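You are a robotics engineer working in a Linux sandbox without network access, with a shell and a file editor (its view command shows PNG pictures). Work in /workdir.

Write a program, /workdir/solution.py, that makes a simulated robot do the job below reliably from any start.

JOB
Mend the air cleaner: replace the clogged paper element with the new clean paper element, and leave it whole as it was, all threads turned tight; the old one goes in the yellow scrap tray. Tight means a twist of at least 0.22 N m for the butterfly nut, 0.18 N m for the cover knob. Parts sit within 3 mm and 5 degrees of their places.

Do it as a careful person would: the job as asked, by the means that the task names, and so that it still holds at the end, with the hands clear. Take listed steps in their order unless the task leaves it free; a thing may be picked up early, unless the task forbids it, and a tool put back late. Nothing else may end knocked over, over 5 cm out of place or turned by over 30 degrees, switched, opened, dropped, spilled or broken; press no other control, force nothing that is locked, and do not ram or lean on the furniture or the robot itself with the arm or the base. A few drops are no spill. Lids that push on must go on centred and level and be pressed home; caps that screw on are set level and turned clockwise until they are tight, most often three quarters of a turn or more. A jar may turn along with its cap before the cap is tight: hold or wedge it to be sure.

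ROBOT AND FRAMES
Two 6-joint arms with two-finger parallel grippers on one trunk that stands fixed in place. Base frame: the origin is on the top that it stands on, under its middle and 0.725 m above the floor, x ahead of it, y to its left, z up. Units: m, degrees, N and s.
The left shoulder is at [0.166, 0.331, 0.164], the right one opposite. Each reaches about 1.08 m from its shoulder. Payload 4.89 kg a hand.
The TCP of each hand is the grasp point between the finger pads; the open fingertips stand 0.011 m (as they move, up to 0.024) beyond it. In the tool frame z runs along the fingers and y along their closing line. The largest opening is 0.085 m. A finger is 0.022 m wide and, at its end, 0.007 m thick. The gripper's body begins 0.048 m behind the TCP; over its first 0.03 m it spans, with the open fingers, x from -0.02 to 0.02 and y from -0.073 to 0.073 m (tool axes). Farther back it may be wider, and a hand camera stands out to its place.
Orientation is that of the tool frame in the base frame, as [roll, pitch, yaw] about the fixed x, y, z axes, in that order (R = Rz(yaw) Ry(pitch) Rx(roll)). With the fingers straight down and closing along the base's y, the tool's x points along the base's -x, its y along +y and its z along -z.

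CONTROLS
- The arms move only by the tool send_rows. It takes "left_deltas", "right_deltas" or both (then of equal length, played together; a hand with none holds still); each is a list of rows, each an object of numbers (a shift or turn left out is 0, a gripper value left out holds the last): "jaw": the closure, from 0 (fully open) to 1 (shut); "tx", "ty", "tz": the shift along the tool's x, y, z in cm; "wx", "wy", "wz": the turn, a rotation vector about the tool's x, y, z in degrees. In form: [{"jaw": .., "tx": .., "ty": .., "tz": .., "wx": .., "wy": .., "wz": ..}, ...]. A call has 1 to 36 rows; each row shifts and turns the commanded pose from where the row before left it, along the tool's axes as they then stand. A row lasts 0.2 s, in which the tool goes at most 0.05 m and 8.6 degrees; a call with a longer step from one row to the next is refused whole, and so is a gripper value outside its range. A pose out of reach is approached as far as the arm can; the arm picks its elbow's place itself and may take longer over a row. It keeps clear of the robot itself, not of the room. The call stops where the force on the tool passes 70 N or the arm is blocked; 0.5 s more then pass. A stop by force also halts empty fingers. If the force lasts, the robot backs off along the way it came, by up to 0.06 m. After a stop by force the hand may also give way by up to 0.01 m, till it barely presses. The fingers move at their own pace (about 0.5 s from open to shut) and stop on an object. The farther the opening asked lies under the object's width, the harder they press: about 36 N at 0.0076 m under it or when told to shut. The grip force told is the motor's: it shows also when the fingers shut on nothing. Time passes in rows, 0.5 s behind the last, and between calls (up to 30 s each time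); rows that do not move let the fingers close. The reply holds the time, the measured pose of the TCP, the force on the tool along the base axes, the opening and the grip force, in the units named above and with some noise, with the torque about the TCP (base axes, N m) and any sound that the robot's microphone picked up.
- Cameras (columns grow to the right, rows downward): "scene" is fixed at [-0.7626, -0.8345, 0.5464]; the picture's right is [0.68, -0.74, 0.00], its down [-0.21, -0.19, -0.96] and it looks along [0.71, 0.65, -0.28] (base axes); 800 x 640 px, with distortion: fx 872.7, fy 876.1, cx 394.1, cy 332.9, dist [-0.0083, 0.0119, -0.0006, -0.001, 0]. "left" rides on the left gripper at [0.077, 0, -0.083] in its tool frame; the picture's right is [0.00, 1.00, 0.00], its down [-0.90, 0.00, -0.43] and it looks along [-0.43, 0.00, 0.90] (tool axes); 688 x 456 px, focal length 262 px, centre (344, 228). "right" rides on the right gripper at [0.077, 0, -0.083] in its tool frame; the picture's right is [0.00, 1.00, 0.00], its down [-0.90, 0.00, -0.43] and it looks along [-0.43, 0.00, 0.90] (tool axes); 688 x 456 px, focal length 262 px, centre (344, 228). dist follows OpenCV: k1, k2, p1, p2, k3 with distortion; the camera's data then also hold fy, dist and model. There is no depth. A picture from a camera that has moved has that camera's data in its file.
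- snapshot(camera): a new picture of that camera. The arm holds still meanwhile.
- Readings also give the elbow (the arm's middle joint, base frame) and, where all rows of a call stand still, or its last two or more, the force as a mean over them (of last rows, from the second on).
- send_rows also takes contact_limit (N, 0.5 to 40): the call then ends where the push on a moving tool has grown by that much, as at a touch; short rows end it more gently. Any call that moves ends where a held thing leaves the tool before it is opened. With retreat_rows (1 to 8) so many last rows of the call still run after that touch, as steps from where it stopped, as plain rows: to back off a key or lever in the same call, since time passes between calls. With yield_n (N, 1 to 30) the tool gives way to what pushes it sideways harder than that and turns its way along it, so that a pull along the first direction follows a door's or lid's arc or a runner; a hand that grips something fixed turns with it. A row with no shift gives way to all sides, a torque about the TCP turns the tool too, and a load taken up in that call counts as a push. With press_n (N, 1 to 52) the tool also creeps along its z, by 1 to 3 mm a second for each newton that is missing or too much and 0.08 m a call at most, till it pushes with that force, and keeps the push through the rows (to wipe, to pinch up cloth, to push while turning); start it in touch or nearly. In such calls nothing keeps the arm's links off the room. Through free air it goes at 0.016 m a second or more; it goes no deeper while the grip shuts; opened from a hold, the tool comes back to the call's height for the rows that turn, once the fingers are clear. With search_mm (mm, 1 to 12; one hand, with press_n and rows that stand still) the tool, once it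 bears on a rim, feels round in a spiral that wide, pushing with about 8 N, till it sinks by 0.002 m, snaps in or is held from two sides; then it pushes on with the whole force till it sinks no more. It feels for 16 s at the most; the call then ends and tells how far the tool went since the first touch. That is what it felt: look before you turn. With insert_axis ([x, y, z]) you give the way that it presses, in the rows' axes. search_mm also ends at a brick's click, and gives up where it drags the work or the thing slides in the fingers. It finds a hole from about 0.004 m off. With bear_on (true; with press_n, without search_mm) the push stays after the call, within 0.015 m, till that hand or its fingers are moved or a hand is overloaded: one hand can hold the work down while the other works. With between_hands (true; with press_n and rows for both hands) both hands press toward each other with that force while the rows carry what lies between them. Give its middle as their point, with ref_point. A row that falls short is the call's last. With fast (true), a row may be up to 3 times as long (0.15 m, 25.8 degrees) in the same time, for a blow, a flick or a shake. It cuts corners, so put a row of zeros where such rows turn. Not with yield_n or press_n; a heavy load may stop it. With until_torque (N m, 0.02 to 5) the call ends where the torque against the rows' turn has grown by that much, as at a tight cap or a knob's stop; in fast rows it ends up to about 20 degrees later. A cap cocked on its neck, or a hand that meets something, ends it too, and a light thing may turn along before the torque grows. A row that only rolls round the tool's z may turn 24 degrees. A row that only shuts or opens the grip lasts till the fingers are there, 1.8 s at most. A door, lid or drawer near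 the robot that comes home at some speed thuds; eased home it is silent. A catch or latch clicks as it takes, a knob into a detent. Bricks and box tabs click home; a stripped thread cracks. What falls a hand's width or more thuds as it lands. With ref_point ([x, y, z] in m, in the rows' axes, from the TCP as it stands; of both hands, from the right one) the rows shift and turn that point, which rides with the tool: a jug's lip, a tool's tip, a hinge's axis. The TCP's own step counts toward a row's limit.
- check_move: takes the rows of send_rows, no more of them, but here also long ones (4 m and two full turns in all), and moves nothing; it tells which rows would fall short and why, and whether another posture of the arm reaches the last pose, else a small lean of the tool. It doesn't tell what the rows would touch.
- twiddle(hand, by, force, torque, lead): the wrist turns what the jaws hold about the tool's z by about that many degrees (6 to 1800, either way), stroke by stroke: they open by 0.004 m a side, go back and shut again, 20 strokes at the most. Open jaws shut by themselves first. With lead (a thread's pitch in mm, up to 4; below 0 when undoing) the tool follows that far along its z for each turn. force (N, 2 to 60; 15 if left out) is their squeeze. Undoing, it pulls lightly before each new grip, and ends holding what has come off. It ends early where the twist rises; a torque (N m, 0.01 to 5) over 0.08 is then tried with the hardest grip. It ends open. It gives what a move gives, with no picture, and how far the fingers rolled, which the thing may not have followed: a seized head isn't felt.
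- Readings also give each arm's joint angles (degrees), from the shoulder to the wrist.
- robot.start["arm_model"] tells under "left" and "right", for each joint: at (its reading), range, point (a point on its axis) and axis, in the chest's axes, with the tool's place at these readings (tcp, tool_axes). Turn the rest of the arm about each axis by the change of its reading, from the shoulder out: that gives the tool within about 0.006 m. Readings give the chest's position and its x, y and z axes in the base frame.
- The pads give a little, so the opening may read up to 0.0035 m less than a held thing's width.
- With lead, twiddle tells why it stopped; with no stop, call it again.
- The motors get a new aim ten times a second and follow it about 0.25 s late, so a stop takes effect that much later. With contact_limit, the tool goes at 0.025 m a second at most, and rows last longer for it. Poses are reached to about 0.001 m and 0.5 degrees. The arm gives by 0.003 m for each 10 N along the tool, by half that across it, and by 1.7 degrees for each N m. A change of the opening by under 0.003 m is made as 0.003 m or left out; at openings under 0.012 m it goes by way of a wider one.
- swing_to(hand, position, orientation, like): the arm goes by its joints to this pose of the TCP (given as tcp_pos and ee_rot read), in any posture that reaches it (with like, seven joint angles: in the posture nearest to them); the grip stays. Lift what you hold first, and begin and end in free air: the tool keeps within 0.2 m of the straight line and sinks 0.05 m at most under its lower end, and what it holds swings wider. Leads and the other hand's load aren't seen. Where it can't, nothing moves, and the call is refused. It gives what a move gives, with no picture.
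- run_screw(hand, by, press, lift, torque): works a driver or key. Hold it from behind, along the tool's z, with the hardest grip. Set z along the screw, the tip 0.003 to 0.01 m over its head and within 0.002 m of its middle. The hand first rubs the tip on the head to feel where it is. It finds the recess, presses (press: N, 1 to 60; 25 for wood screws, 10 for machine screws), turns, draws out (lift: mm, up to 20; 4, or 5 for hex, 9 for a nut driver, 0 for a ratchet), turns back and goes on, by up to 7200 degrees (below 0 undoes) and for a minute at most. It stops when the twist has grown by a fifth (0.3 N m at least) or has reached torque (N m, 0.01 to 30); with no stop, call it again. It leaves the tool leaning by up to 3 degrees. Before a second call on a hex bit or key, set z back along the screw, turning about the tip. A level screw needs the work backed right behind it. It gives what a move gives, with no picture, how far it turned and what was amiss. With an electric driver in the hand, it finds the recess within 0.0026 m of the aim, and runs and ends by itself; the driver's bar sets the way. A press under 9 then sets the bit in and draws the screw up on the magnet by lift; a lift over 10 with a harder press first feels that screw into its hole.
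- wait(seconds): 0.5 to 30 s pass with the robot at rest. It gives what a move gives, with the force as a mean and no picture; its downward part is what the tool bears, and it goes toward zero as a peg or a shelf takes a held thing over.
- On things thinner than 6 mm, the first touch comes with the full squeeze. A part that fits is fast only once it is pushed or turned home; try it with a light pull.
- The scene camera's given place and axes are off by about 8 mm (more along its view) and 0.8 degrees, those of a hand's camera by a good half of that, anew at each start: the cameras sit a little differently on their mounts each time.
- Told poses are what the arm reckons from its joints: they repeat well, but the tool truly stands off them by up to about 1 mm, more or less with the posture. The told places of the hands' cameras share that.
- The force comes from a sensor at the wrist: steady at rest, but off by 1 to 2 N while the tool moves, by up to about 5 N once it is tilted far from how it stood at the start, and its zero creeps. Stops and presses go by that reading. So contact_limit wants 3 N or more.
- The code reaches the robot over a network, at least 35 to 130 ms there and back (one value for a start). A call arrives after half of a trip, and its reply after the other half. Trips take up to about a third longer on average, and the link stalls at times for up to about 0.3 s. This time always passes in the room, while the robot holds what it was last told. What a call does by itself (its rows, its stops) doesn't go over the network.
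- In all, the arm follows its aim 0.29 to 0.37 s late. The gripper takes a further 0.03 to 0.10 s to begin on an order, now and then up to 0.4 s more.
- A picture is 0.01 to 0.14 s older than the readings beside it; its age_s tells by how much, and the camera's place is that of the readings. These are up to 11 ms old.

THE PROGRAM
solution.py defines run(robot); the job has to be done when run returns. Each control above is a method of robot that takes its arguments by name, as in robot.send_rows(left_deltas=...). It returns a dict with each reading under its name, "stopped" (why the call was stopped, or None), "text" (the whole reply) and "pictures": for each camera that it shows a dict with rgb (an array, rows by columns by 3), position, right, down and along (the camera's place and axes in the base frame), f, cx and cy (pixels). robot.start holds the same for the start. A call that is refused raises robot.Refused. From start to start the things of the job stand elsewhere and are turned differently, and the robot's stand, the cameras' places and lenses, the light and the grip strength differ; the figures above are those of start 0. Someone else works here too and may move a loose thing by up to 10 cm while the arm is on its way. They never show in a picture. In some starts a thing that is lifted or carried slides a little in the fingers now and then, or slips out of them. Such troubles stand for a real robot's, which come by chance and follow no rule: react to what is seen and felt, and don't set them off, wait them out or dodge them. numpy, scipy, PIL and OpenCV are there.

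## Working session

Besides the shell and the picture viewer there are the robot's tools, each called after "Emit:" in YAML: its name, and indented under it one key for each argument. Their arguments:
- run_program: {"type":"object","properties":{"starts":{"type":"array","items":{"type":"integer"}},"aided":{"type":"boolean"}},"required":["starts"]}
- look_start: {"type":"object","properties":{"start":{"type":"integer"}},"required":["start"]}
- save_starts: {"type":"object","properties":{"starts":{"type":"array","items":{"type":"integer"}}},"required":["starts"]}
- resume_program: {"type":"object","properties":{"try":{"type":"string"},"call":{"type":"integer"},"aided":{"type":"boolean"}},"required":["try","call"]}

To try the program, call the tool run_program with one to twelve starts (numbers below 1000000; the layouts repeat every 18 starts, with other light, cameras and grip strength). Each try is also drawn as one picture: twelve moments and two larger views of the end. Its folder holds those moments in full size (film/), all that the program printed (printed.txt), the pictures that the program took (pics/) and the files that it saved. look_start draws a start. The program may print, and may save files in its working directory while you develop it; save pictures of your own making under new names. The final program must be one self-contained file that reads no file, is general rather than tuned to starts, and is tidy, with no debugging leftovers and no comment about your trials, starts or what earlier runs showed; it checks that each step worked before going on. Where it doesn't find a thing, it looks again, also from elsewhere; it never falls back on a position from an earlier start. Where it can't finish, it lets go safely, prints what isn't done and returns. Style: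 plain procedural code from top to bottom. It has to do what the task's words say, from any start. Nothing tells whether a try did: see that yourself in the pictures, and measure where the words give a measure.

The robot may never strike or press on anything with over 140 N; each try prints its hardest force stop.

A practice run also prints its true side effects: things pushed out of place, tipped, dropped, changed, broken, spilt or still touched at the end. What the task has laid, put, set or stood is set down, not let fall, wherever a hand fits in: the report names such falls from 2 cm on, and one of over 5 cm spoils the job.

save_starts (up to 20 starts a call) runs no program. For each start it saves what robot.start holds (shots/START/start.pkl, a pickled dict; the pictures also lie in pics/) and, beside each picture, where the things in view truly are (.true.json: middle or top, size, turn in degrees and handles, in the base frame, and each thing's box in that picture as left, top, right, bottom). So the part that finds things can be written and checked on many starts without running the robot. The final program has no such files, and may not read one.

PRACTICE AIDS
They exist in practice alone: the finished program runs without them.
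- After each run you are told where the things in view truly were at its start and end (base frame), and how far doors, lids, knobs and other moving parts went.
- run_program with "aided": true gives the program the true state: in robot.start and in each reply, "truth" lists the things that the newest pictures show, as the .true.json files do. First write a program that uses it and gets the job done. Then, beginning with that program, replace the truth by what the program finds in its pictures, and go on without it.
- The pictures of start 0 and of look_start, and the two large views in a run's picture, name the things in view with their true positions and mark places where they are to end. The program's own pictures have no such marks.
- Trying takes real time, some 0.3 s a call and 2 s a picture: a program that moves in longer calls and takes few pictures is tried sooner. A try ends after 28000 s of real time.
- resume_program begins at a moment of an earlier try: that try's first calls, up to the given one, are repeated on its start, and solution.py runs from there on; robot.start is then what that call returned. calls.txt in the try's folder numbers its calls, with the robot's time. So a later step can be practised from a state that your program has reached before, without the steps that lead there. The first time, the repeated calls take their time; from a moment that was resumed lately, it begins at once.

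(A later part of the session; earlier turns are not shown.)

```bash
def travel(s, goal):
    """Go to a pose by the lowest way that keeps clear of everything known."""
    goal, boxes = np.array(goal, float), obstacles(s)
    enough = min(0.02, clearance(s, [s.pose, goal], opening(s), boxes) - 2 * MM)
    best = (-np.inf, [])
    for height in max(s.pose[2], goal[2]) + np.array([0, 0.04, 0.08, 0.12, 0.18, 0.26]):
        start, end = raised(s.pose, height - s.pose[2]), raised(goal, height - goal[2])
        for detour in ([0, 0], [0.06, 0], [0, -0.08], [0.12, -0.04], [-0.08, -0.08]):
            way = [start, (start + end) / 2 + np.r_[detour, 0, 0, 0], end, goal]
            across = between(start, way[1], 0.015, 10) + between(way[1], end, 0.015, 10)
            upright = between(s.pose, start, 0.02, 10) + between(end, goal, 0.02, 10)
            room = min(clearance(s, across, opening(s), boxes) - max(enough, 0.012),
                       clearance(s, upright, opening(s), boxes) - min(enough, 0.005), 0)
            best = max(best, (room, way), key=lambda option: option[0])
            if room == 0:
                break
        if best[0] == 0:
            break
    if best[0] < -0.015:
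        raise Trouble("there is no clear way for the hand")
    if not move(s, *best[1]):
        raise Trouble(f"the hand was stopped on its way: {s.reply['stopped']}")


def stow_right_arm(s):
    """Swing the right arm round to the far side of its base and note the room it takes there."""
    model, chest = s.robot.start["arm_model"]["right"], np.array(s.reply["chest position"])
    base = model["point"][0] + chest
    hand = tool(s, "right")
    offset, swing = hand[:3, 3] - base, -115 - s.reply["right_joint angles"][0]
    drawn_in = np.r_[offset[:2] * 0.45 / np.hypot(*offset[:2]), 0.42 - base[2]]
    heading = bearing(hand[:3, 0])
    poses = between(np.r_[hand[:3, 3], heading, 0], np.r_[base + drawn_in, heading, 0], 0.03, 7)
    poses += [np.r_[base + turned("Z", a) @ drawn_in, heading + a, 0] for a in np.linspace(0, swing, int(abs(swing) / 5) + 2)]
    rows = rows_through(hand, poses)
    for first in range(0, len(rows), 36):
        s.reply = s.robot.send_rows(right_deltas=rows[first:first + 36])
        if s.reply["stopped"]:
            break
    if s.reply["right_joint angles"][0] > -90:
        raise Trouble("the right arm could not be turned out of the way")
    side = turned("Z", s.reply["right_joint angles"][0])[:, 1]
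    elbow = np.array(s.reply["right_elbow"])
    s.fixtures["right arm"] = [
        rod(base * [1, 1, 0], base + 0.02 * UP, 0.07), rod(base, base + 0.16 * side, 0.065),
        rod(base + 0.138 * side, elbow + 0.13 * side, 0.06), rod(elbow, elbow + 0.15 * side, 0.065)]


EOF
cat > c_vision.py <<'EOF'
# ---------------------------------------------------------------- seeing

def look(s):
    """A picture of the left hand's camera, with all that is needed to measure in it."""
    picture = s.robot.snapshot(camera="left")["pictures"]["left"]
    focal = np.array([picture["f"], picture.get("fy", picture["f"])])
    centre = np.array([picture["cx"], picture["cy"]])
    rgb = np.asarray(picture["rgb"], np.float32) / 255
    if picture.get("dist") is not None:
        lens = np.array([[focal[0], 0, centre[0]], [0, focal[1], centre[1]], [0, 0, 1]])
        rgb = cv2.undistort(rgb, lens, np.asarray(picture["dist"], float))
    if s.white is None:
        lit = rgb[(rgb.min(axis=2) > 0.2) & (rgb.max(axis=2) < 0.9)]
        s.white = np.median(lit / lit.mean(axis=1, keepdims=True), axis=0)
    rgb = cv2.GaussianBlur(rgb / s.white, (0, 0), 0.7)
    shades = np.sqrt(rgb + 0.02) @ np.float32([[0.33, 1, 0], [0.33, -1, 1], [0.33, 0, -1]])
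    told = frame(picture["position"], np.column_stack([picture["right"], picture["down"], picture["along"]]))
    return SimpleNamespace(rgb=rgb, shades=shades, hsv=cv2.cvtColor(rgb, cv2.COLOR_RGB2HSV), focal=focal, centre=centre,
                           told=told, camera=told @ s.mount, hand=tool(s), opening=opening(s))


def project(view, points):
    local = carried(np.linalg.inv(view.camera), points)
    return local[..., :2] / np.maximum(local[..., 2:], MM) * view.focal + view.centre


def rays(view, pixels):
    flat = (np.reshape(pixels, (-1, 2)) - view.centre) / view.focal
    return np.c_[flat, np.ones(len(flat))] @ view.camera[:3, :3].T


def on_level(view, pixels, z):
    """The points at height z that show at these pixels."""
    along, eye = rays(view, pixels), view.camera[:3, 3]
    return eye + along * (z - eye[2]) / np.minimum(along[:, 2:], -0.05)


def sample(image, pixels):
    return cv2.remap(image, pixels.astype(np.float32), None, cv2.INTER_LINEAR, borderMode=cv2.BORDER_REPLICATE)


def colour_mask(view, colour):
    hue, saturation, value = view.hsv.transpose(2, 0, 1)
    middle, half, least = COLOURS[colour]
    return ((np.abs(nearest(hue, middle) - middle) < half) & (saturation > least) & (value > 0.08)).astype(np.uint8)


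def outline(name):
    """Points on a part's edges and the edges' directions there, in its own frame."""
    points, directions = [], []
    for radius, z in PARTS[name].rims:
        angle = np.linspace(0, 2 * np.pi, int(20 + 1.5 * radius), endpoint=False)
        points.append(np.c_[radius * np.cos(angle), radius * np.sin(angle), np.full_like(angle, z)])
        directions.append(np.c_[-np.sin(angle), np.cos(angle), np.zeros_like(angle)])
    if name == "nut":
        for end in (-1, 1):
            corners = np.array([[(end * radius, face, z) for radius, z in WING[:3]] for face in (-WING_HALF, WING_HALF)])
            lines = [side[i:i + 2] for side in corners for i in (0, 1)] + [corners[:, 1], corners[:, 2]]
            for start, stop in lines:
                count = int(np.linalg.norm(stop - start) / 1.5)
                points.append(start + np.outer((np.arange(count) + 0.5) / count, stop - start))
                directions.append(np.tile((stop - start) / np.linalg.norm(stop - start), (count, 1)))
    return np.vstack(points) * MM, np.vstack(directions)


def in_sight(view, points):
    """Which points lie within the picture and are not hidden by the hand."""
    pixels = project(view, points)
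    framed = ((pixels > 3) & (pixels < np.array(view.rgb.shape[1::-1]) - 4)).all(axis=1)
    to_hand = np.linalg.inv(view.hand)
    eye, ends = carried(to_hand, view.camera[:3, 3]), carried(to_hand, points)
    tip, half = fingertip(view.opening), view.opening / 2
    for x in (-0.012, 0, 0.012, 0.02):
        share = (eye[0] - x) / np.maximum(eye[0] - ends[:, 0], 1e-6)
        _, y, z = (eye + (ends - eye) * share[:, None]).T
        finger = (x < 0.02) & (z < tip + MM) & (np.abs(y) > half - MM) & (np.abs(y) < half + 0.01 + 0.3 * (tip - z))
        links = (z < tip - 0.04) & (np.abs(y) > half - 0.008) & (np.abs(y) < 0.075)
        framed &= ~((share < 1) & (finger | links | ((z < -0.046) & (np.abs(y) < 0.075))))
    return framed


def behind(view, points, name, place):
    """Which points a part hides."""
    to_part = np.linalg.inv(place)
    starts = carried(to_part, points) / MM
    toward = carried(to_part, view.camera[:3, 3]) / MM - starts
    steps = starts[:, None] + toward[:, None] * np.geomspace(0.003, 0.9, 70)[:, None]
    radius, z = np.hypot(steps[..., 0], steps[..., 1]), steps[..., 2]
    hidden = np.zeros(len(points), bool)
    for outer, inner, low, high in PARTS[name].tubes:
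        hidden |= ((radius < outer - 0.3) & (radius > inner + 0.3) & (z > low) & (z < high - 0.2)).any(axis=1)
    return hidden


def visible_edges(view, name, place):
    """A part's edge points that show in a view, their pixels, and the edges' normals in the picture."""
    points, directions = outline(name)
    points, directions = carried(place, points), directions @ place[:3, :3].T
    shown = in_sight(view, points) & ~behind(view, points, name, place)
    pixels = project(view, points[shown])
    along = project(view, points[shown] + 0.1 * MM * directions[shown]) - pixels
    return points[shown], pixels, along[:, ::-1] * [1, -1] / (np.linalg.norm(along, axis=1, keepdims=True) + 1e-12)


def edge_support(view, pixels, normals):
    """From 0 to 1, how plainly an edge with the given normal runs through each pixel."""
    def contrast(direction):
        return np.linalg.norm(sample(view.shades, pixels + direction) - sample(view.shades, pixels - direction), axis=-1)
    across, along = contrast(normals), contrast(normals[..., ::-1] * [1, -1])
    return across ** 2 / (across ** 2 + (3 * along) ** 2 + 0.025 ** 2)


def match(views, name, place):
    """From 0 to 1, how well the pictures bear out a part at this place."""
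    support = []
    for view in views:
        _, pixels, normals = visible_edges(view, name, place)
        if len(pixels):
            support.extend(edge_support(view, pixels[None], normals[None])[0])
    return float(np.sum(support) / max(len(support), 25))


def edge_misses(view, name, place, reach):
    """For edge points with an edge within reach pixels: the point, pixels per metre of its shift, and the miss."""
    points, pixels, normals = visible_edges(view, name, place)
    if not len(points):
        return points, points, np.zeros(0)
    offsets = np.arange(-reach - 0.75, reach + 0.76, 0.125)
    profile = sample(view.shades, pixels[:, None] + offsets[:, None] * normals[:, None])
    contrast, offsets = np.linalg.norm(profile[:, 12:] - profile[:, :-12], axis=2), offsets[7:-7]
    peak = (contrast[:, 1:-1] >= contrast[:, :-2]) & (contrast[:, 1:-1] > contrast[:, 2:]) & (contrast[:, 1:-1] > 0.015)
    misses = offsets[(contrast[:, 1:-1] * peak * np.exp(-(offsets / reach) ** 2)).argmax(axis=1)]
    slopes = np.column_stack([((project(view, points + 0.1 * MM * axis) - pixels) * normals).sum(axis=1) / (0.1 * MM)
                              for axis in np.eye(3)])
    weight = peak.any(axis=1) / np.sqrt(1 + (misses / (0.3 * reach)) ** 2)
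    return points, slopes * weight[:, None], misses * weight


def fit(views, name, place, shift, tilt=(0, 0, 0), axes=np.eye(3), reaches=(4, 3, 2, 1.5, 1.5)):
    """Draw a part's place onto its edges. shift and tilt tell how free it is along and about the axes."""
    freedom = np.kron(np.eye(2), axes) * np.r_[shift, np.radians(tilt)]
    pivot, start, change = carried(place, [0, 0, 0.8 * height_of(name)]), place, np.zeros(6)
    for reach in reaches:
        points, slopes, misses = (np.concatenate(each) for each in zip(*[edge_misses(v, name, place, reach) for v in views]))
        effect = np.c_[slopes, np.cross(points - pivot, slopes)] @ freedom
        change += np.linalg.solve(effect.T @ effect + np.eye(6), effect.T @ misses - change)
        place = nudged(start, freedom @ change, pivot)
    return place


def slide_to_edges(view, name, place, span):
    """Shift a part on its level, by up to span pixels, to where its edges show best."""
    _, pixels, normals = visible_edges(view, name, place)
    if not len(pixels):
        return place
    shifts = np.mgrid[-span:span + 1, -span:span + 1].reshape(2, -1).T
    best = shifts[edge_support(view, pixels + shifts[:, None], normals[None]).sum(axis=1).argmax()]
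    point = carried(place, [0, 0, 0.8 * height_of(name)])
    return frame(on_level(view, project(view, point) + best, point[2])[0] - point) @ place


def locate(view, name, guess, span=10):
    """The place of a part that rests near a guess, and how well it matches."""
    place = fit([view], name, slide_to_edges(view, name, guess, span), (0.01, 0.01, 0), (0, 0, 10))
    return match([view], name, place), place


def blobs(mask, least):
    """The pixels of each patch of a mask that has at least so many, the largest first."""
    count, labels, stats, _ = cv2.connectedComponentsWithStats(mask)
    order = sorted(range(1, count), key=lambda i: -stats[i, cv2.CC_STAT_AREA])
    return [np.argwhere(labels == i)[:, ::-1] for i in order if stats[i, cv2.CC_STAT_AREA] >= least]


def bench_mask(s, view):
    """The pixels that are not hidden by the leaflet, whose drawings look like the parts."""
    mask = np.ones(view.rgb.shape[:2], np.uint8)
    for board in s.fixtures.get("leaflet", [])[:1]:
        axes, eye = board[7:].reshape(3, 3), view.camera[:3, 3]
        along = rays(view, np.argwhere(mask)[:, ::-1]) @ axes
        origin = (eye - board[:3]) @ axes
        length = -origin[0] / np.where(np.abs(along[:, 0]) < 1e-9, 1e-9, along[:, 0])
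        hit = (np.abs(origin + along * length[:, None])[:, 1:] < board[4:6] - 0.01).all(axis=1) & (length > 0)
        mask[hit.reshape(mask.shape)] = 0
    return mask


def spot(s, view, name):
    """Search a whole picture for a part on the bench; gives the best match and its place."""
    best = (0.0, None)
    for pixels in blobs(colour_mask(view, PARTS[name].colour) & bench_mask(s, view), 40)[:6]:
        middle = on_level(view, (pixels.min(axis=0) + pixels.max(axis=0)) / 2, 0.7 * height_of(name))[0]
        best = max(best, locate(view, name, frame(middle * [1, 1, 0]), 14), key=lambda found: found[0])
    return best


def wing_bearing(views, place):
    """The nut's place, turned to where its wings show."""
    options = [frame(place[:3, 3], turned("Z", angle)) for angle in range(0, 180, 3)]
    best = max(options, key=lambda option: match(views, "nut", option))
    return fit(views, "nut", best, (MM, MM, 0), (0, 0, 5), reaches=(2, 1.5))


def rectangle(points):
    """Middle, long and short side, and axes of the least rectangle round level points."""
    middle, sides, angle = cv2.minAreaRect((points[:, :2] / MM).astype(np.float32))
    return np.array(middle) * MM, np.sort(sides)[::-1] * MM, turned("Z", angle + (0 if sides[0] > sides[1] else 90))


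def spot_tray(s, view):
    """Note the scrap tray's place if the picture shows it whole."""
    mask = cv2.morphologyEx(colour_mask(view, "yellow") & bench_mask(s, view), cv2.MORPH_CLOSE, np.ones((3, 3)))
    for pixels in blobs(mask, 500):
        middle, sides, axes = rectangle(on_level(view, pixels, TRAY[2]))
        if np.abs(sides - TRAY[:2]).max() < 0.015:
            s.tray = frame([*middle, 0.004], axes)
            s.fixtures["tray"] = [box([*middle, TRAY[2] / 2], TRAY / 2, axes)]
            return True
    return False


def textured_points(first, second):
    """Points in space that can be followed from one view to another near it."""
    images = [np.uint8(np.clip(view.rgb.mean(axis=2), 0, 1) * 255) for view in (first, second)]
    before = cv2.goodFeaturesToTrack(images[0], 1500, 0.01, 4)[:, 0]
    guess = project(second, on_level(first, before, 0.12)).astype(np.float32)
    after, followed, _ = cv2.calcOpticalFlowPyrLK(*images, before, guess, winSize=(15, 15), maxLevel=2,
                                                  flags=cv2.OPTFLOW_USE_INITIAL_FLOW)
    one, two = rays(first, before), rays(second, after)
    normal, baseline = np.cross(one, two), second.camera[:3, 3] - first.camera[:3, 3]
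    square = (normal ** 2).sum(axis=1) + 1e-12
    points = first.camera[:3, 3] + one * ((np.cross(baseline, two) * normal).sum(axis=1) / square)[:, None]
    return points[(followed[:, 0] > 0) & (np.abs(normal @ baseline) < 2.5 * MM * np.sqrt(square))]


def spot_leaflet(s, points):
    """Note where the leaflet stands if enough of the points lie on a board that leans like it."""
    points = points[(points[:, 2] > 0.01) & (points[:, 2] < LEAFLET.height) & (np.hypot(*points[:, :2].T) < 0.9)]
    best = (np.zeros(0), 0, 0)
    for angle in np.arange(-90, 90, 0.5):
        depth = points @ turned("Z", angle)[:, 0] - LEAFLET.slope * points[:, 2]
        counts, edges = np.histogram(depth, np.arange(-0.9, 0.9, 0.004))
        front = edges[np.convolve(counts, [1, 1, 1], "same").argmax()] + 0.002
        best = max(best, (points[np.abs(depth - front) < 0.006], angle, front), key=lambda option: len(option[0]))
    inliers, angle, front = best
    if len(inliers) < 60:
        return False
    axes = turned("Z", angle)
    across = np.sort(inliers @ axes[:, 1])
    start = max(across, key=lambda edge: np.sum((across >= edge) & (across < edge + LEAFLET.width - 0.02)))
    end = across[across < start + LEAFLET.width - 0.02].max()
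    middle, half = (start + end) / 2, max(LEAFLET.width - 0.01 - (end - start) / 2, LEAFLET.width / 2)
    top = LEAFLET.height * np.array([LEAFLET.slope, 0, 1])
    s.fixtures["leaflet"] = [
        box(axes @ ([front, middle, 0] + top / 2), [0.005, half, np.linalg.norm(top) / 2], axes @ turned("Y", bearing(top[::-2]))),
        box(axes @ [front + LEAFLET.depth / 2, middle, 0], [LEAFLET.depth / 2, half, 0.005], axes),
        box(axes @ [front + 0.85 * LEAFLET.depth, middle, 0.1], [0.15 * LEAFLET.depth, half, 0.1], axes)]
    return True


EOF
cat > d_survey.py <<'EOF'
# ---------------------------------------------------------------- getting to know the bench

def look_at(s, point, distance, heading=0, lean=25):
    """A picture with the point in it, from a clear pose near the asked distance and heading."""
    boxes, easy = obstacles(s), easy_heading(s, point)
    for farther in (0, 0.05, 0.1, 0.2):
        for other_heading, other_lean in ((heading, lean), (heading / 2, lean), (0, lean), (0, 35), (0, 0)):
            pose = np.r_[0, 0, 0, easy + other_heading, other_lean]
            pose[:3] = point - carried(hand_frame(pose), [0.077, 0, -0.083] + (distance + farther) * np.array([-0.4, 0, 0.92]))
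            if clearance(s, [pose], opening(s), boxes) > 0.015:
                travel(s, pose)
                return look(s)
    raise Trouble("there is no clear pose to look from")


def survey(s):
    """From above the bench, find the leaflet, the cleaner, the new element and the tray."""
    views, points = [], np.zeros((0, 3))
    stations = [(0.30, 0.26, 0.42, 180, 15), (0.24, 0.05, 0.38, 180, 15), (0.22, -0.14, 0.34, 150, 28),
                (0.34, -0.05, 0.42, 110, 25), (0.20, 0.10, 0.42, 120, 25), (0.32, -0.22, 0.36, 180, 10)]
    for number, station in enumerate(stations):
        for pose in (np.array(station), np.add(station, [0, -0.04, 0, 0, 0])):
            if not move(s, raised(s.pose, max(0.36 - s.pose[2], 0)), pose):
                raise Trouble("the hand was stopped on its way over the bench")
            views.append(look(s))
        points = np.vstack([points, textured_points(*views[-2:])])
        if number < 2:
            continue
        spot_leaflet(s, points)
        found = {"cover": spot_cleaner(s, views), "new element": spot_in_views(s, views, "new element")}
        if any(spot_tray(s, view) for view in views[::-1]) and all(place is not None for place in found.values()):
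            s.places.update(found)
            return views
    raise Trouble("the cleaner, the new element and the scrap tray were not all found")


def agreed(views, name, guesses):
    """The guess that the two views which show it best bear out, if there is one."""
    def second_best(place):
        return sorted(locate(view, name, place, 5)[0] for view in views)[-2]
    scored = [(second_best(place), place) for _, place in sorted(guesses, key=lambda guess: -guess[0])[:4] if place is not None]
    score, place = max(scored, key=lambda option: option[0], default=(0, None))
    return place if score > 0.45 else None


def spot_in_views(s, views, name):
    return agreed(views, name, [spot(s, view, name) for view in views])


def spot_cleaner(s, views):
    seat, guesses = PARTS["cover"].seat, []
    for view in views:
        for pixels in blobs(colour_mask(view, "red") & bench_mask(s, view), 500)[:3]:
            middle = on_level(view, pixels.mean(axis=0), seat + 0.06)[0]
            guesses.append(locate(view, "cover", frame([*middle[:2], seat]), 14))
    return agreed(views, "cover", guesses)


def calibrate(s, far_views):
    """Look at the cover from several sides; solve for how the camera sits and where the stud stands."""
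    top = s.places["cover"][:3, 3] + 0.1 * UP
    views = [look_at(s, top, *how) for how in ((0.2, 100, 0), (0.19, 0, 35), (0.18, 0, 0), (0.2, -100, 0))]
    names, change = ("cover", "new element"), np.zeros(10)
    sightings = []
    for view in views + far_views:
        for index, name in enumerate(names):
            score, place = locate(view, name, s.places[name], 16)
            if score > 0.4:
                place = fit([view], name, place, (0.005,) * 3, (0.5, 0.5, 0))
                points, slopes, misses = edge_misses(view, name, place, 1.5)
                sightings.append((view, index, points, slopes, misses + (slopes * (points - carried(s.places[name] @ np.linalg.inv(place), points))).sum(axis=1)))
    if sum(index == 0 and any(view is near for near in views) for view, index, *_ in sightings) < 3:
        raise Trouble("the cover does not show well enough to measure from")
    start = dict(s.places)
    freedom = np.r_[[5 * MM] * 3, [np.radians(0.5)] * 3, [0.02] * 4]
    for reach in (3, 2, 1.5, 1.5, 1.5):
        effects = []
        for view, index, points, slopes, _ in sightings:
            effect = np.zeros((len(points), 10))
            effect[:, :3] = -slopes @ view.camera[:3, :3]
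            effect[:, 3:6] = -np.cross(points - view.camera[:3, 3], slopes) @ view.camera[:3, :3]
            effect[:, 6 + 2 * index:8 + 2 * index] = slopes[:, :2]
            effects.append(effect * freedom)
        effect, misses = np.vstack(effects), np.concatenate([sighting[4] for sighting in sightings])
        change += freedom * np.linalg.solve(effect.T @ effect + np.eye(10), effect.T @ misses - change / freedom)
        s.mount = nudged(np.eye(4), change[:6], np.zeros(3))
        for view in views + far_views:
            view.camera = view.told @ s.mount
        for index, name in enumerate(names):
            s.places[name] = frame([*change[6 + 2 * index:8 + 2 * index], 0]) @ start[name]
        sightings = [(view, index, *edge_misses(view, names[index], s.places[names[index]], reach)) for view, index, *_ in sightings]
    s.stud = s.places["cover"][:3, 3] * [1, 1, 0]
    for name, part in PARTS.items():
        s.places.setdefault(name, frame(s.stud + part.seat * UP))
    plate = np.vstack([on_level(view, np.argwhere(cv2.erode(colour_mask(view, "blue"), np.ones((3, 3))) & bench_mask(s, view))[:, ::-1], 0.004)
                       for view in views])
    middle, sides, axes = rectangle(np.vstack([plate[np.linalg.norm(plate - s.stud, axis=1) < 0.15], s.stud]))
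    s.fixtures["base plate"] = [box([*middle, 0], [*sides / 2, 0.006], axes), box([*middle, 0], [sides[0] / 2, 0.03, 0.05], axes)]
    s.fixtures["stud"] = drum(frame(s.stud), 0.05, 0.032) + [rod(s.stud, s.stud + (STUD_TOP - 0.004) * UP, 0.004)]
    any(spot_tray(s, view) for view in far_views[::-1])


EOF
cat > z_run.py <<'EOF'
def begin(robot):
    s = SimpleNamespace(robot=robot, reply=robot.start, mount=np.eye(4), white=None, places={}, holding=None, held=None,
                        touching=False, tray=None, stud=None, headings={}, turns={})
    s.shoulder = np.add(robot.start["arm_model"]["left"]["point"][0], robot.start["chest position"])
    s.fixtures = {
        "mast": drum(np.eye(4), 0.056, 0.09) + [box([-0.015, 0, 0.1], [0.095, 0.028, 0.015]), rod([-0.02, 0, 0.11], [-0.15, 0, 0.7], 0.02)],
        "left base": [rod(s.shoulder * [1, 1, 0], s.shoulder + 0.02 * UP, 0.07)]}
    adopt_measured_pose(s)
    return s


def run(robot):
    s = begin(robot)
    stow_right_arm(s)
    calibrate(s, survey(s))
EOF
cat > harness.py <<'EOF'


# ======== development harness
import pickle as _pk, builtins as _b, time as _time, traceback as _tb
np.set_printoptions(precision=4, suppress=True, linewidth=200)
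_H = SimpleNamespace(n=0, shots=[], truth={}, reply=None, s=None, depth=0, states={})
def log(*a):
    with open('log.txt', 'a') as f: _b.print(*a, file=f)
class _Proxy:
    def __init__(self, robot):
        self._r = robot; self.start = robot.start; self.Refused = robot.Refused; _H.reply = robot.start; self._t(robot.start)
    def _t(self, r):
        t = r.get('truth') or []
        t = t['things'] if isinstance(t, dict) else t
        for x in t: _H.truth[x['name']] = dict(x, n=_H.n)
        return t
    def __getattr__(self, name):
        def f(**k):
            r = getattr(self._r, name)(**k); _H.n += 1
            t = self._t(r)
            if name == 'snapshot':
                p = dict(r['pictures'][k['camera']]); p['rgb'] = cv2.imencode('.png', p['rgb'])[1]
                s = _H.s
                _H.shots.append(dict(pic=p, n=_H.n, truth=t, reply={a: b for a, b in _H.reply.items() if a not in ('pictures', 'truth')},
                                     state=_state(s)))
            elif 'left_tcp_pos' in r:
                _H.reply = r
                o = {a: b for a, b in k.items() if 'deltas' not in a}; rows = k.get('left_deltas', [])
                what = 'jaw %.4f' % ((1 - rows[0]['jaw']) * .085) if rows and 'jaw' in rows[0] else 'spin' if rows and list(rows[0]) == ['wz'] else name[:4]
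                log(f"    .{_H.n} t={r['time_s']} {what} {o or ''} p={r['left_tcp_pos']} y={r['left_ee_rot'][2]} F={r['left_ft_force']} Tz={r['left_ft_torque'][2]} o={r['left_opening']} g={r['left_finger_force']}",
                    ('STOP ' + r['stopped'].split('hand): ')[-1][:60]) if r['stopped'] else '', [l[:200] for l in r['text'].split('\n') if not l.startswith(('left_', 'right_', 'chest', 'time_s', 'left joints', 'right joints', 'stopped', 'stops so'))] or '')
            return r
        return f
def _state(s):
    return s and _pk.loads(_pk.dumps({a: b for a, b in vars(s).items() if a not in ('robot', 'reply', 'views')}))
_NAMES = {'knob': 'cover knob', 'cover': 'cleaner cover', 'nut': 'butterfly nut', 'seal': 'rubber seal', 'lid': 'element lid', 'foam': 'foam sleeve', 'old element': 'clogged paper element', 'new element': 'clean paper element'}
def _cmp(name, place):
    x = _H.truth.get(_NAMES[name])
    if place is None: return 'none'
    c = carried(place, [0, 0, (0.017 if name == 'nut' else height_of(name)) / 2])
    mine = f"c={c} tilt={np.degrees(np.arccos(np.clip(place[2,2],-1,1))):.1f} yaw={bearing(place[:3,0]):.0f}"
    return mine + (f" err={np.round((c - x['centre']) * 1000, 1)} true tilt={x['tilt']} yaw={x['yaw']} age={_H.n - x['n']}" if x else '')
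def _wrap(fname):
    g = globals()
    if fname not in g: return
    f = g[fname]
    def w(*a, **k):
        s = a[0] if a and isinstance(a[0], SimpleNamespace) and hasattr(a[0], 'robot') else None
        if s: _H.s = s
        name = next((x for x in a if isinstance(x, str) and x in PARTS), None)
        if s and fname in _TOP: _H.states[(_H.n, fname, name)] = _state(s); log(f'[{_H.n}] >> {fname} {name or ""}')
        t0 = _time.process_time()
        try: r = f(*a, **k)
        except Exception as e:
            if not getattr(e, 'told', 0): log(f'[{_H.n}] !! {fname} {name}: {e!r}')
            e.told = 1
            raise
        s = _H.s; name = name or (s and s.holding)
        txt = ''
        if name and s:
            txt = _cmp(name, tool(s) @ s.held if s.holding == name else s.places.get(name))
            if s.holding == name: txt += f' held={np.round(s.held[:3,3]*1000,1)}'
        if fname == 'calibrate':
            txt = f"mount={np.round(s.mount[:3,3]*1000,1)} {np.round(Rotation.from_matrix(s.mount[:3,:3]).as_rotvec(degrees=True),2)} stud={s.stud} white={s.white}\n   el {_cmp('new element', s.places['new element'])}\n   tray {s.tray[:2,3]} {bearing(s.tray[:3,0]):.0f} true {[_H.truth.get('air scrap', {}).get(q) for q in ('top', 'yaw')]} plate {s.fixtures['base plate'][0][:5]}"
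            L = s.fixtures.get('leaflet')
            txt += f"\n   leaflet {L and (L[1][:2], L[1][4].round(3), bearing(L[1][[7,10]]).round(1) - 90)} true {[_H.truth.get('air cleaner leaflet', {}).get(q) for q in ('centre', 'yaw')]}"
        log(f"[{_H.n}] {fname} {name or ''} -> {np.round(r, 4) if isinstance(r, (float, bool, np.bool_)) else ''} {txt} cpu={_time.process_time() - t0:.1f}")
        return r
    g[fname] = w
_TOP = ('take_off', 'put_on')
for _f in _TOP + ('survey', 'calibrate', 'find', 'grasp', 'check_hold', 'unscrew', 'screw_down', 'tighten', 'sits_at', 'set_down', 'set_upright', 'twist', 'search_bench', 'lower_onto_stud'): _wrap(_f)
_run = run
def run(robot):
    try: (globals().get('experiment') or _run)(_Proxy(robot))
    except Exception: log(_tb.format_exc()); _b.print(_tb.format_exc()[-600:])
    finally:
        _pk.dump(_H.shots, open('shots.pkl', 'wb')); _pk.dump(_H.states, open('states.pkl', 'wb'))
EOF
cat > build.sh <<'EOF'
#!/bin/bash
# build.sh [extra files...]: dev build with harness; build.sh final: the plain program
cd /workdir/dev
cat [a-z]_*.py > core.py
if [ "$1" = final ]; then cp core.py ../solution.py; else cat core.py harness.py "$@" > ../solution.py; fi
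python3 -c "import ast;ast.parse(open('/workdir/solution.py').read())"
EOF
chmod +x build.sh; ./build.sh; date
```

```text
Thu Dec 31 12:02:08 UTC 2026
```

Emit:
run_program:
  starts: [0,2,7,13]
  aided: true

```text
start 0: the program ran to its end; ended at 38 s after 21 calls; force stops 1, the hardest at 70 N; side effects: none; picture: runs/012_start0/film.png
truly, at the start (base frame, m): clean paper element middle [0.191, 0.065, 0.026], turned 109.0 degrees; cleaner cover middle [0.02, 0.12, 0.081], turned -90.0 degrees; cover knob middle [0.02, 0.12, 0.146], turned -90.0 degrees; air scrap top [0.181, -0.168, 0.004], turned 24.0 degrees
truly, at the end (base frame, m): clean paper element middle [0.191, 0.065, 0.026], turned 109.0 degrees; cleaner cover middle [0.02, 0.12, 0.081], turned -90.0 degrees; cover knob middle [0.02, 0.12, 0.146], turned -90.0 degrees; air scrap top [0.181, -0.168, 0.004], turned 24.0 degrees; air cleaner leaflet middle [0.371, 0.224, 0.133], turned -91.0 degrees; yellow scrap tray middle [0.181, -0.168, 0.015], turned 24.0 degrees

start 2: the program ran to its end; ended at 40 s after 22 calls; force stops 0; side effects: none; picture: runs/012_start2/film.png
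truly, at the start (base frame, m): clean paper element middle [0.118, -0.015, 0.026], turned 137.0 degrees; cleaner cover middle [0.07, 0.12, 0.081], turned -90.0 degrees; cover knob middle [0.07, 0.12, 0.146], turned -90.0 degrees; air scrap top [0.22, -0.27, 0.004], turned -90.0 degrees; air cleaner leaflet middle [0.426, 0.208, 0.133], turned -88.0 degrees
truly, at the end (base frame, m): clean paper element middle [0.118, -0.015, 0.026], turned 137.0 degrees; cleaner cover middle [0.07, 0.12, 0.081], turned -90.0 degrees; cover knob middle [0.07, 0.12, 0.146], turned -90.0 degrees; air cleaner leaflet middle [0.426, 0.208, 0.133], turned -88.0 degrees

start 7: the program ran to its end; ended at 37 s after 21 calls; force stops 0; side effects: none; picture: runs/012_start7/film.png
truly, at the start (base frame, m): clean paper element middle [0.102, -0.09, 0.026], turned 180.0 degrees; cleaner cover middle [0.02, 0.12, 0.081], turned -90.0 degrees; cover knob middle [0.02, 0.12, 0.146], turned -90.0 degrees; air scrap top [0.17, -0.27, 0.004], turned -90.0 degrees; air cleaner leaflet middle [0.238, 0.238, 0.133], turned -93.0 degrees
truly, at the end (base frame, m): clean paper element middle [0.102, -0.09, 0.026], turned 180.0 degrees; cleaner cover middle [0.02, 0.12, 0.081], turned -90.0 degrees; cover knob middle [0.02, 0.12, 0.146], turned -90.0 degrees; air scrap top [0.17, -0.27, 0.004], turned -90.0 degrees; air cleaner leaflet middle [0.238, 0.238, 0.133], turned -93.0 degrees

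start 13: the program ran to its end; ended at 38 s after 21 calls; force stops 0; side effects: none; picture: runs/012_start13/film.png
truly, at the start (base frame, m): clean paper element middle [0.122, 0.213, 0.026], turned 164.0 degrees; cleaner cover middle [0.02, 0.17, 0.081], turned -90.0 degrees; cover knob middle [0.02, 0.17, 0.146], turned -90.0 degrees; air scrap top [0.17, -0.22, 0.004], turned -90.0 degrees
truly, at the end (base frame, m): clean paper element middle [0.122, 0.213, 0.026], turned 164.0 degrees; cleaner cover middle [0.02, 0.17, 0.081], turned -90.0 degrees; cover knob middle [0.02, 0.17, 0.146], turned -90.0 degrees; air scrap top [0.17, -0.22, 0.004], turned -90.0 degrees; air cleaner leaflet middle [0.399, 0.225, 0.133], turned -103.0 degrees
```

```bash
cd /workdir; for d in $(ls -d runs/* | tail -4); do echo == $d; grep -E -v '^    \.' $d/log.txt; grep -E 'STOP|reach' $d/log.txt; done
```

```text
== runs/012_start0
[13] survey  ->   cpu=1.4
[21] calibrate  ->  mount=[-4.6  1.3 -6.7] [-0.39 -0.   -0.1 ] stud=[0.0199 0.1195 0.    ] white=[1.049  1.0139 0.9393]
   el c=[0.1907 0.0647 0.026 ] tilt=0.0 yaw=0 err=[-0.3 -0.3  0. ] true tilt=0 yaw=109.0 age=0
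   tray [ 0.1825 -0.1678] 23 true [[0.181, -0.168, 0.004], 24.0] plate [0.0193 0.1663 0.     0.1017 0.0492]
   leaflet (array([0.3705, 0.2229]), np.float64(0.21), np.float64(-90.0)) true [[0.371, 0.224, 0.133], -91.0] cpu=0.9
    .1 t=6.1 send  p=[0.438, 0.6618, 0.352] y=180.0 F=[0.7, 0.9, -0.3] Tz=0.0 o=0.0852 g=0.0 STOP the force on the tool passed its limit at 70 N (the readings ['the right wrist leant on something, up to 28 N']
== runs/012_start13
[13] survey  ->   cpu=1.5
[21] calibrate  ->  mount=[-0.1 -2.9  1.9] [-0.28  0.22 -0.4 ] stud=[0.0202 0.1702 0.    ] white=[1.0475 0.9978 0.9545]
   el c=[0.1219 0.2134 0.026 ] tilt=0.0 yaw=0 err=[-0.1  0.4  0. ] true tilt=0 yaw=164.0 age=0
   tray [ 0.1722 -0.2198] 90 true [[0.17, -0.22, 0.004], -90.0] plate [0.0186 0.2173 0.     0.1028 0.0493]
   leaflet (array([0.3911, 0.1963]), np.float64(0.226), np.float64(-103.5)) true [[0.399, 0.225, 0.133], -103.0] cpu=0.9
    .1 t=6.3 send  p=[0.4083, 0.5543, 0.4236] y=180.0 F=[0.0, -0.4, 0.5] Tz=0.0 o=0.085 g=0.1 STOP the arm was blocked (hand on something outside); the command ['the right wrist leant on something, up to 44 N', 'head pan, tilt: [-9.4, 65.6]', 'hardest press of base, trunk or arm so far: 44 N']
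== runs/012_start2
[14] survey  ->   cpu=1.7
[22] calibrate  ->  mount=[-2.2 -1.2  8.3] [-0.55 -0.34 -0.13] stud=[0.0694 0.1205 0.    ] white=[1.0465 1.018  0.9375]
   el c=[ 0.1171 -0.0149  0.026 ] tilt=0.0 yaw=0 err=[-0.9  0.1  0. ] true tilt=0 yaw=137.0 age=0
   tray [ 0.2209 -0.2694] 90 true [[0.22, -0.27, 0.004], -90.0] plate [0.0687 0.1678 0.     0.1025 0.0495]
   leaflet (array([0.4177, 0.2104]), np.float64(0.21), np.float64(-87.5)) true [[0.426, 0.208, 0.133], -88.0] cpu=1.0
== runs/012_start7
[13] survey  ->   cpu=1.5
[21] calibrate  ->  mount=[-0.4 -0.7 -0.2] [-0.08  0.14 -0.21] stud=[0.0204 0.1198 0.    ] white=[1.0304 1.0119 0.9577]
   el c=[ 0.1024 -0.0907  0.026 ] tilt=0.0 yaw=0 err=[ 0.4 -0.7  0. ] true tilt=0 yaw=180.0 age=0
   tray [ 0.1709 -0.2718] 88 true [[0.17, -0.27, 0.004], -90.0] plate [0.0203 0.1663 0.     0.1021 0.0495]
   leaflet (array([0.2373, 0.235 ]), np.float64(0.211), np.float64(-93.5)) true [[0.238, 0.238, 0.133], -93.0] cpu=1.0
    .1 t=6.0 send  p=[0.419, 0.3722, 0.3993] y=-180.0 F=[0.1, 0.3, -0.2] Tz=0.0 o=0.0853 g=0.1 STOP the arm was blocked; the commanded pose is now the measured  ['the right wrist leant on something, up to 97 N', 'head pan, tilt: [1.5, 69.6]']
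```

```bash
cd /workdir; ls; ls dev runs; cat dev/build.sh; cat dev/a_head.py
```

```text
dev
pics
runs
shots
solution.py
start0
dev:
a_head.py
b_motion.py
build.sh
c_vision.py
core.py
crops.py
d_survey.py
dims.py
e1.py
e2.py
e3.py
e4.py
e5.py
e6.py
e7.py
e8.py
e9.py
geo.py
harness.py
lib0.py
m0.npy
mont.py
ov.py
p.sh
z_run.py

runs:
002_start0
003_start0
004_start0
005_start0
006_start0
007_start0
008_start0
009_start0
010_start0
011_start0
012_start0
012_start13
012_start2
012_start7
#!/bin/bash
# build.sh [extra files...]: dev build with harness; build.sh final: the plain program
cd /workdir/dev
cat [a-z]_*.py > core.py
if [ "$1" = final ]; then cp core.py ../solution.py; else cat core.py harness.py "$@" > ../solution.py; fi
python3 -c "import ast;ast.parse(open('/workdir/solution.py').read())"
"""Replace the paper element of the air cleaner.

The left arm does the work and the right one is turned out of its way. The left hand's camera
is first calibrated on the cover; each part is then found by fitting its edges to a picture.

A hand pose is [x, y, z, heading, lean]: heading is the direction of the camera's side of the
hand, lean tips the fingers toward that side. Parts are placed by 4 x 4 frames that have their
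origin in the middle of the foot and z along the bore. Units: m, degrees, N.
"""
from types import SimpleNamespace

import cv2
import numpy as np
from scipy.spatial.transform import Rotation

MM = 0.001
UP = np.array([0.0, 0.0, 1.0])
WIDE_OPEN = 0.085
STUD_TOP = 0.145
TRIES = 5

# Shapes in mm. tubes: (outer radius, inner radius, from z, to z); rims: (radius, z).
# seat: height of the foot when fitted; width: what the jaws read on it; squeeze: the opening
# asked; grip: height of the TCP over the foot. The two lowest parts are taken with a leaning
# hand, as the stud would meet the palm of an upright one.
ELEMENT = SimpleNamespace(
    colour="orange", tubes=[(35, 18, 0, 4), (28, 18, 4, 48), (29, 18, 48, 52)],
    rims=[(29, 52), (18.1, 52), (35, 2)], seat=0.026, width=0.057, squeeze=0.052, grip=0.047, lean=35)
PARTS = {
    "knob": SimpleNamespace(
        colour="black", tubes=[(9, 0, 0, 6), (15.5, 0, 6, 17), (13, 0, 17, 19)],
        rims=[(15.5, 16.5), (15.5, 6)], seat=0.136, width=0.032, squeeze=0.0, grip=0.0275, lean=0),
    "cover": SimpleNamespace(
        colour="red", tubes=[(45, 0, 0, 95), (20, 0, 95, 110)],
        rims=[(45, 0), (45, 95), (20, 110)], seat=0.026, width=0.0395, squeeze=0.0, grip=0.1195, lean=0),
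    "nut": SimpleNamespace(
        colour="steel", tubes=[(8.3, 4.2, 0, 9.5)],
        rims=[(8.3, 9.5), (4.2, 9.5)], seat=0.100, width=0.016, squeeze=0.0, grip=0.026, lean=0),
    "seal": SimpleNamespace(
        colour="blue", tubes=[(10.9, 4.3, 0, 9)],
        rims=[(10.9, 0), (10.9, 9), (4.3, 9)], seat=0.091, width=0.021, squeeze=0.017, grip=0.0255, lean=0),
    "lid": SimpleNamespace(
        colour="brass", tubes=[(33, 4.5, 0, 3), (14, 4.5, 3, 13)],
        rims=[(33, 3), (14, 13), (4.5, 13)], seat=0.078, width=0.028, squeeze=0.0, grip=0.0285, lean=0),
    "foam": SimpleNamespace(
        colour="green", tubes=[(35.5, 29.7, 0, 46)],
        rims=[(35.5, 46), (29.7, 45), (35.5, 0), (29.7, 0)], seat=0.030, width=0.0705, squeeze=0.0695,
        grip=0.039, lean=35),
    "old element": ELEMENT,
    "new element": ELEMENT,
}
WING = [(8.3, 9.5), (13.5, 17), (19, 17), (19, 11), (8.3, 2)]  # outline of a wing in mm: (radius, z)
WING_HALF = 1.75
WING_LAG = 24  # with the jaws on the hub, the wings bear on the fingers at this angle
PITCH = 0.0008
STROKE = {"nut": 180, "knob": 240}
TIGHT = {"nut": 0.22, "knob": 0.18}

# Hue (middle and half width, degrees) and least saturation.
COLOURS = {"red": (357, 14, 0.5), "orange": (14, 13, 0.5), "brass": (44, 14, 0.35), "yellow": (45, 13, 0.6),
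           "green": (108, 35, 0.35), "blue": (218, 22, 0.35)}
TRAY = np.array([0.15, 0.12, 0.03])
LEAFLET = SimpleNamespace(width=0.42, depth=0.193, height=0.265, slope=np.tan(np.radians(29.5)))


class Trouble(Exception):
    """A step did not work."""


# ---------------------------------------------------------------- geometry

def frame(point, axes=np.eye(3)):
    result = np.eye(4)
    result[:3, :3], result[:3, 3] = axes, point
    return result


def turned(order, *angles):
    return Rotation.from_euler(order, [angles], degrees=True).as_matrix()[0]


def hand_frame(pose):
    return frame(pose[:3], turned("ZXY", pose[3], 180, pose[4]))


def carried(place, points):
    return np.asarray(points) @ place[:3, :3].T + place[:3, 3]


def bearing(vector):
    return np.degrees(np.arctan2(vector[1], vector[0]))


def nearest(angle, to, period=360):
    """The angle's equivalent that lies closest to another."""
    return to + (angle - to + period / 2) % period - period / 2


def raised(pose, by):
    return np.asarray(pose) + [0, 0, by, 0, 0]


def height_of(name):
    return PARTS[name].tubes[-1][3] * MM


def radius_of(name):
    return (WING[2][0] if name == "nut" else max(tube[0] for tube in PARTS[name].tubes)) * MM


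def fingertip(opening):
    """How far the fingertips stand beyond the TCP."""
    return np.sqrt(0.058 ** 2 - (opening / 2 - 0.006) ** 2) - 0.034


def between(start, end, step, turn):
    """Poses from just after start to end, at most a step and a turn apart."""
    change = np.asarray(end) - start
    count = int(np.ceil(max(np.linalg.norm(change[:3]) / step, np.linalg.norm(change[3:]) / turn, 1)))
    return [start + change * (i + 1) / count for i in range(count)]
```

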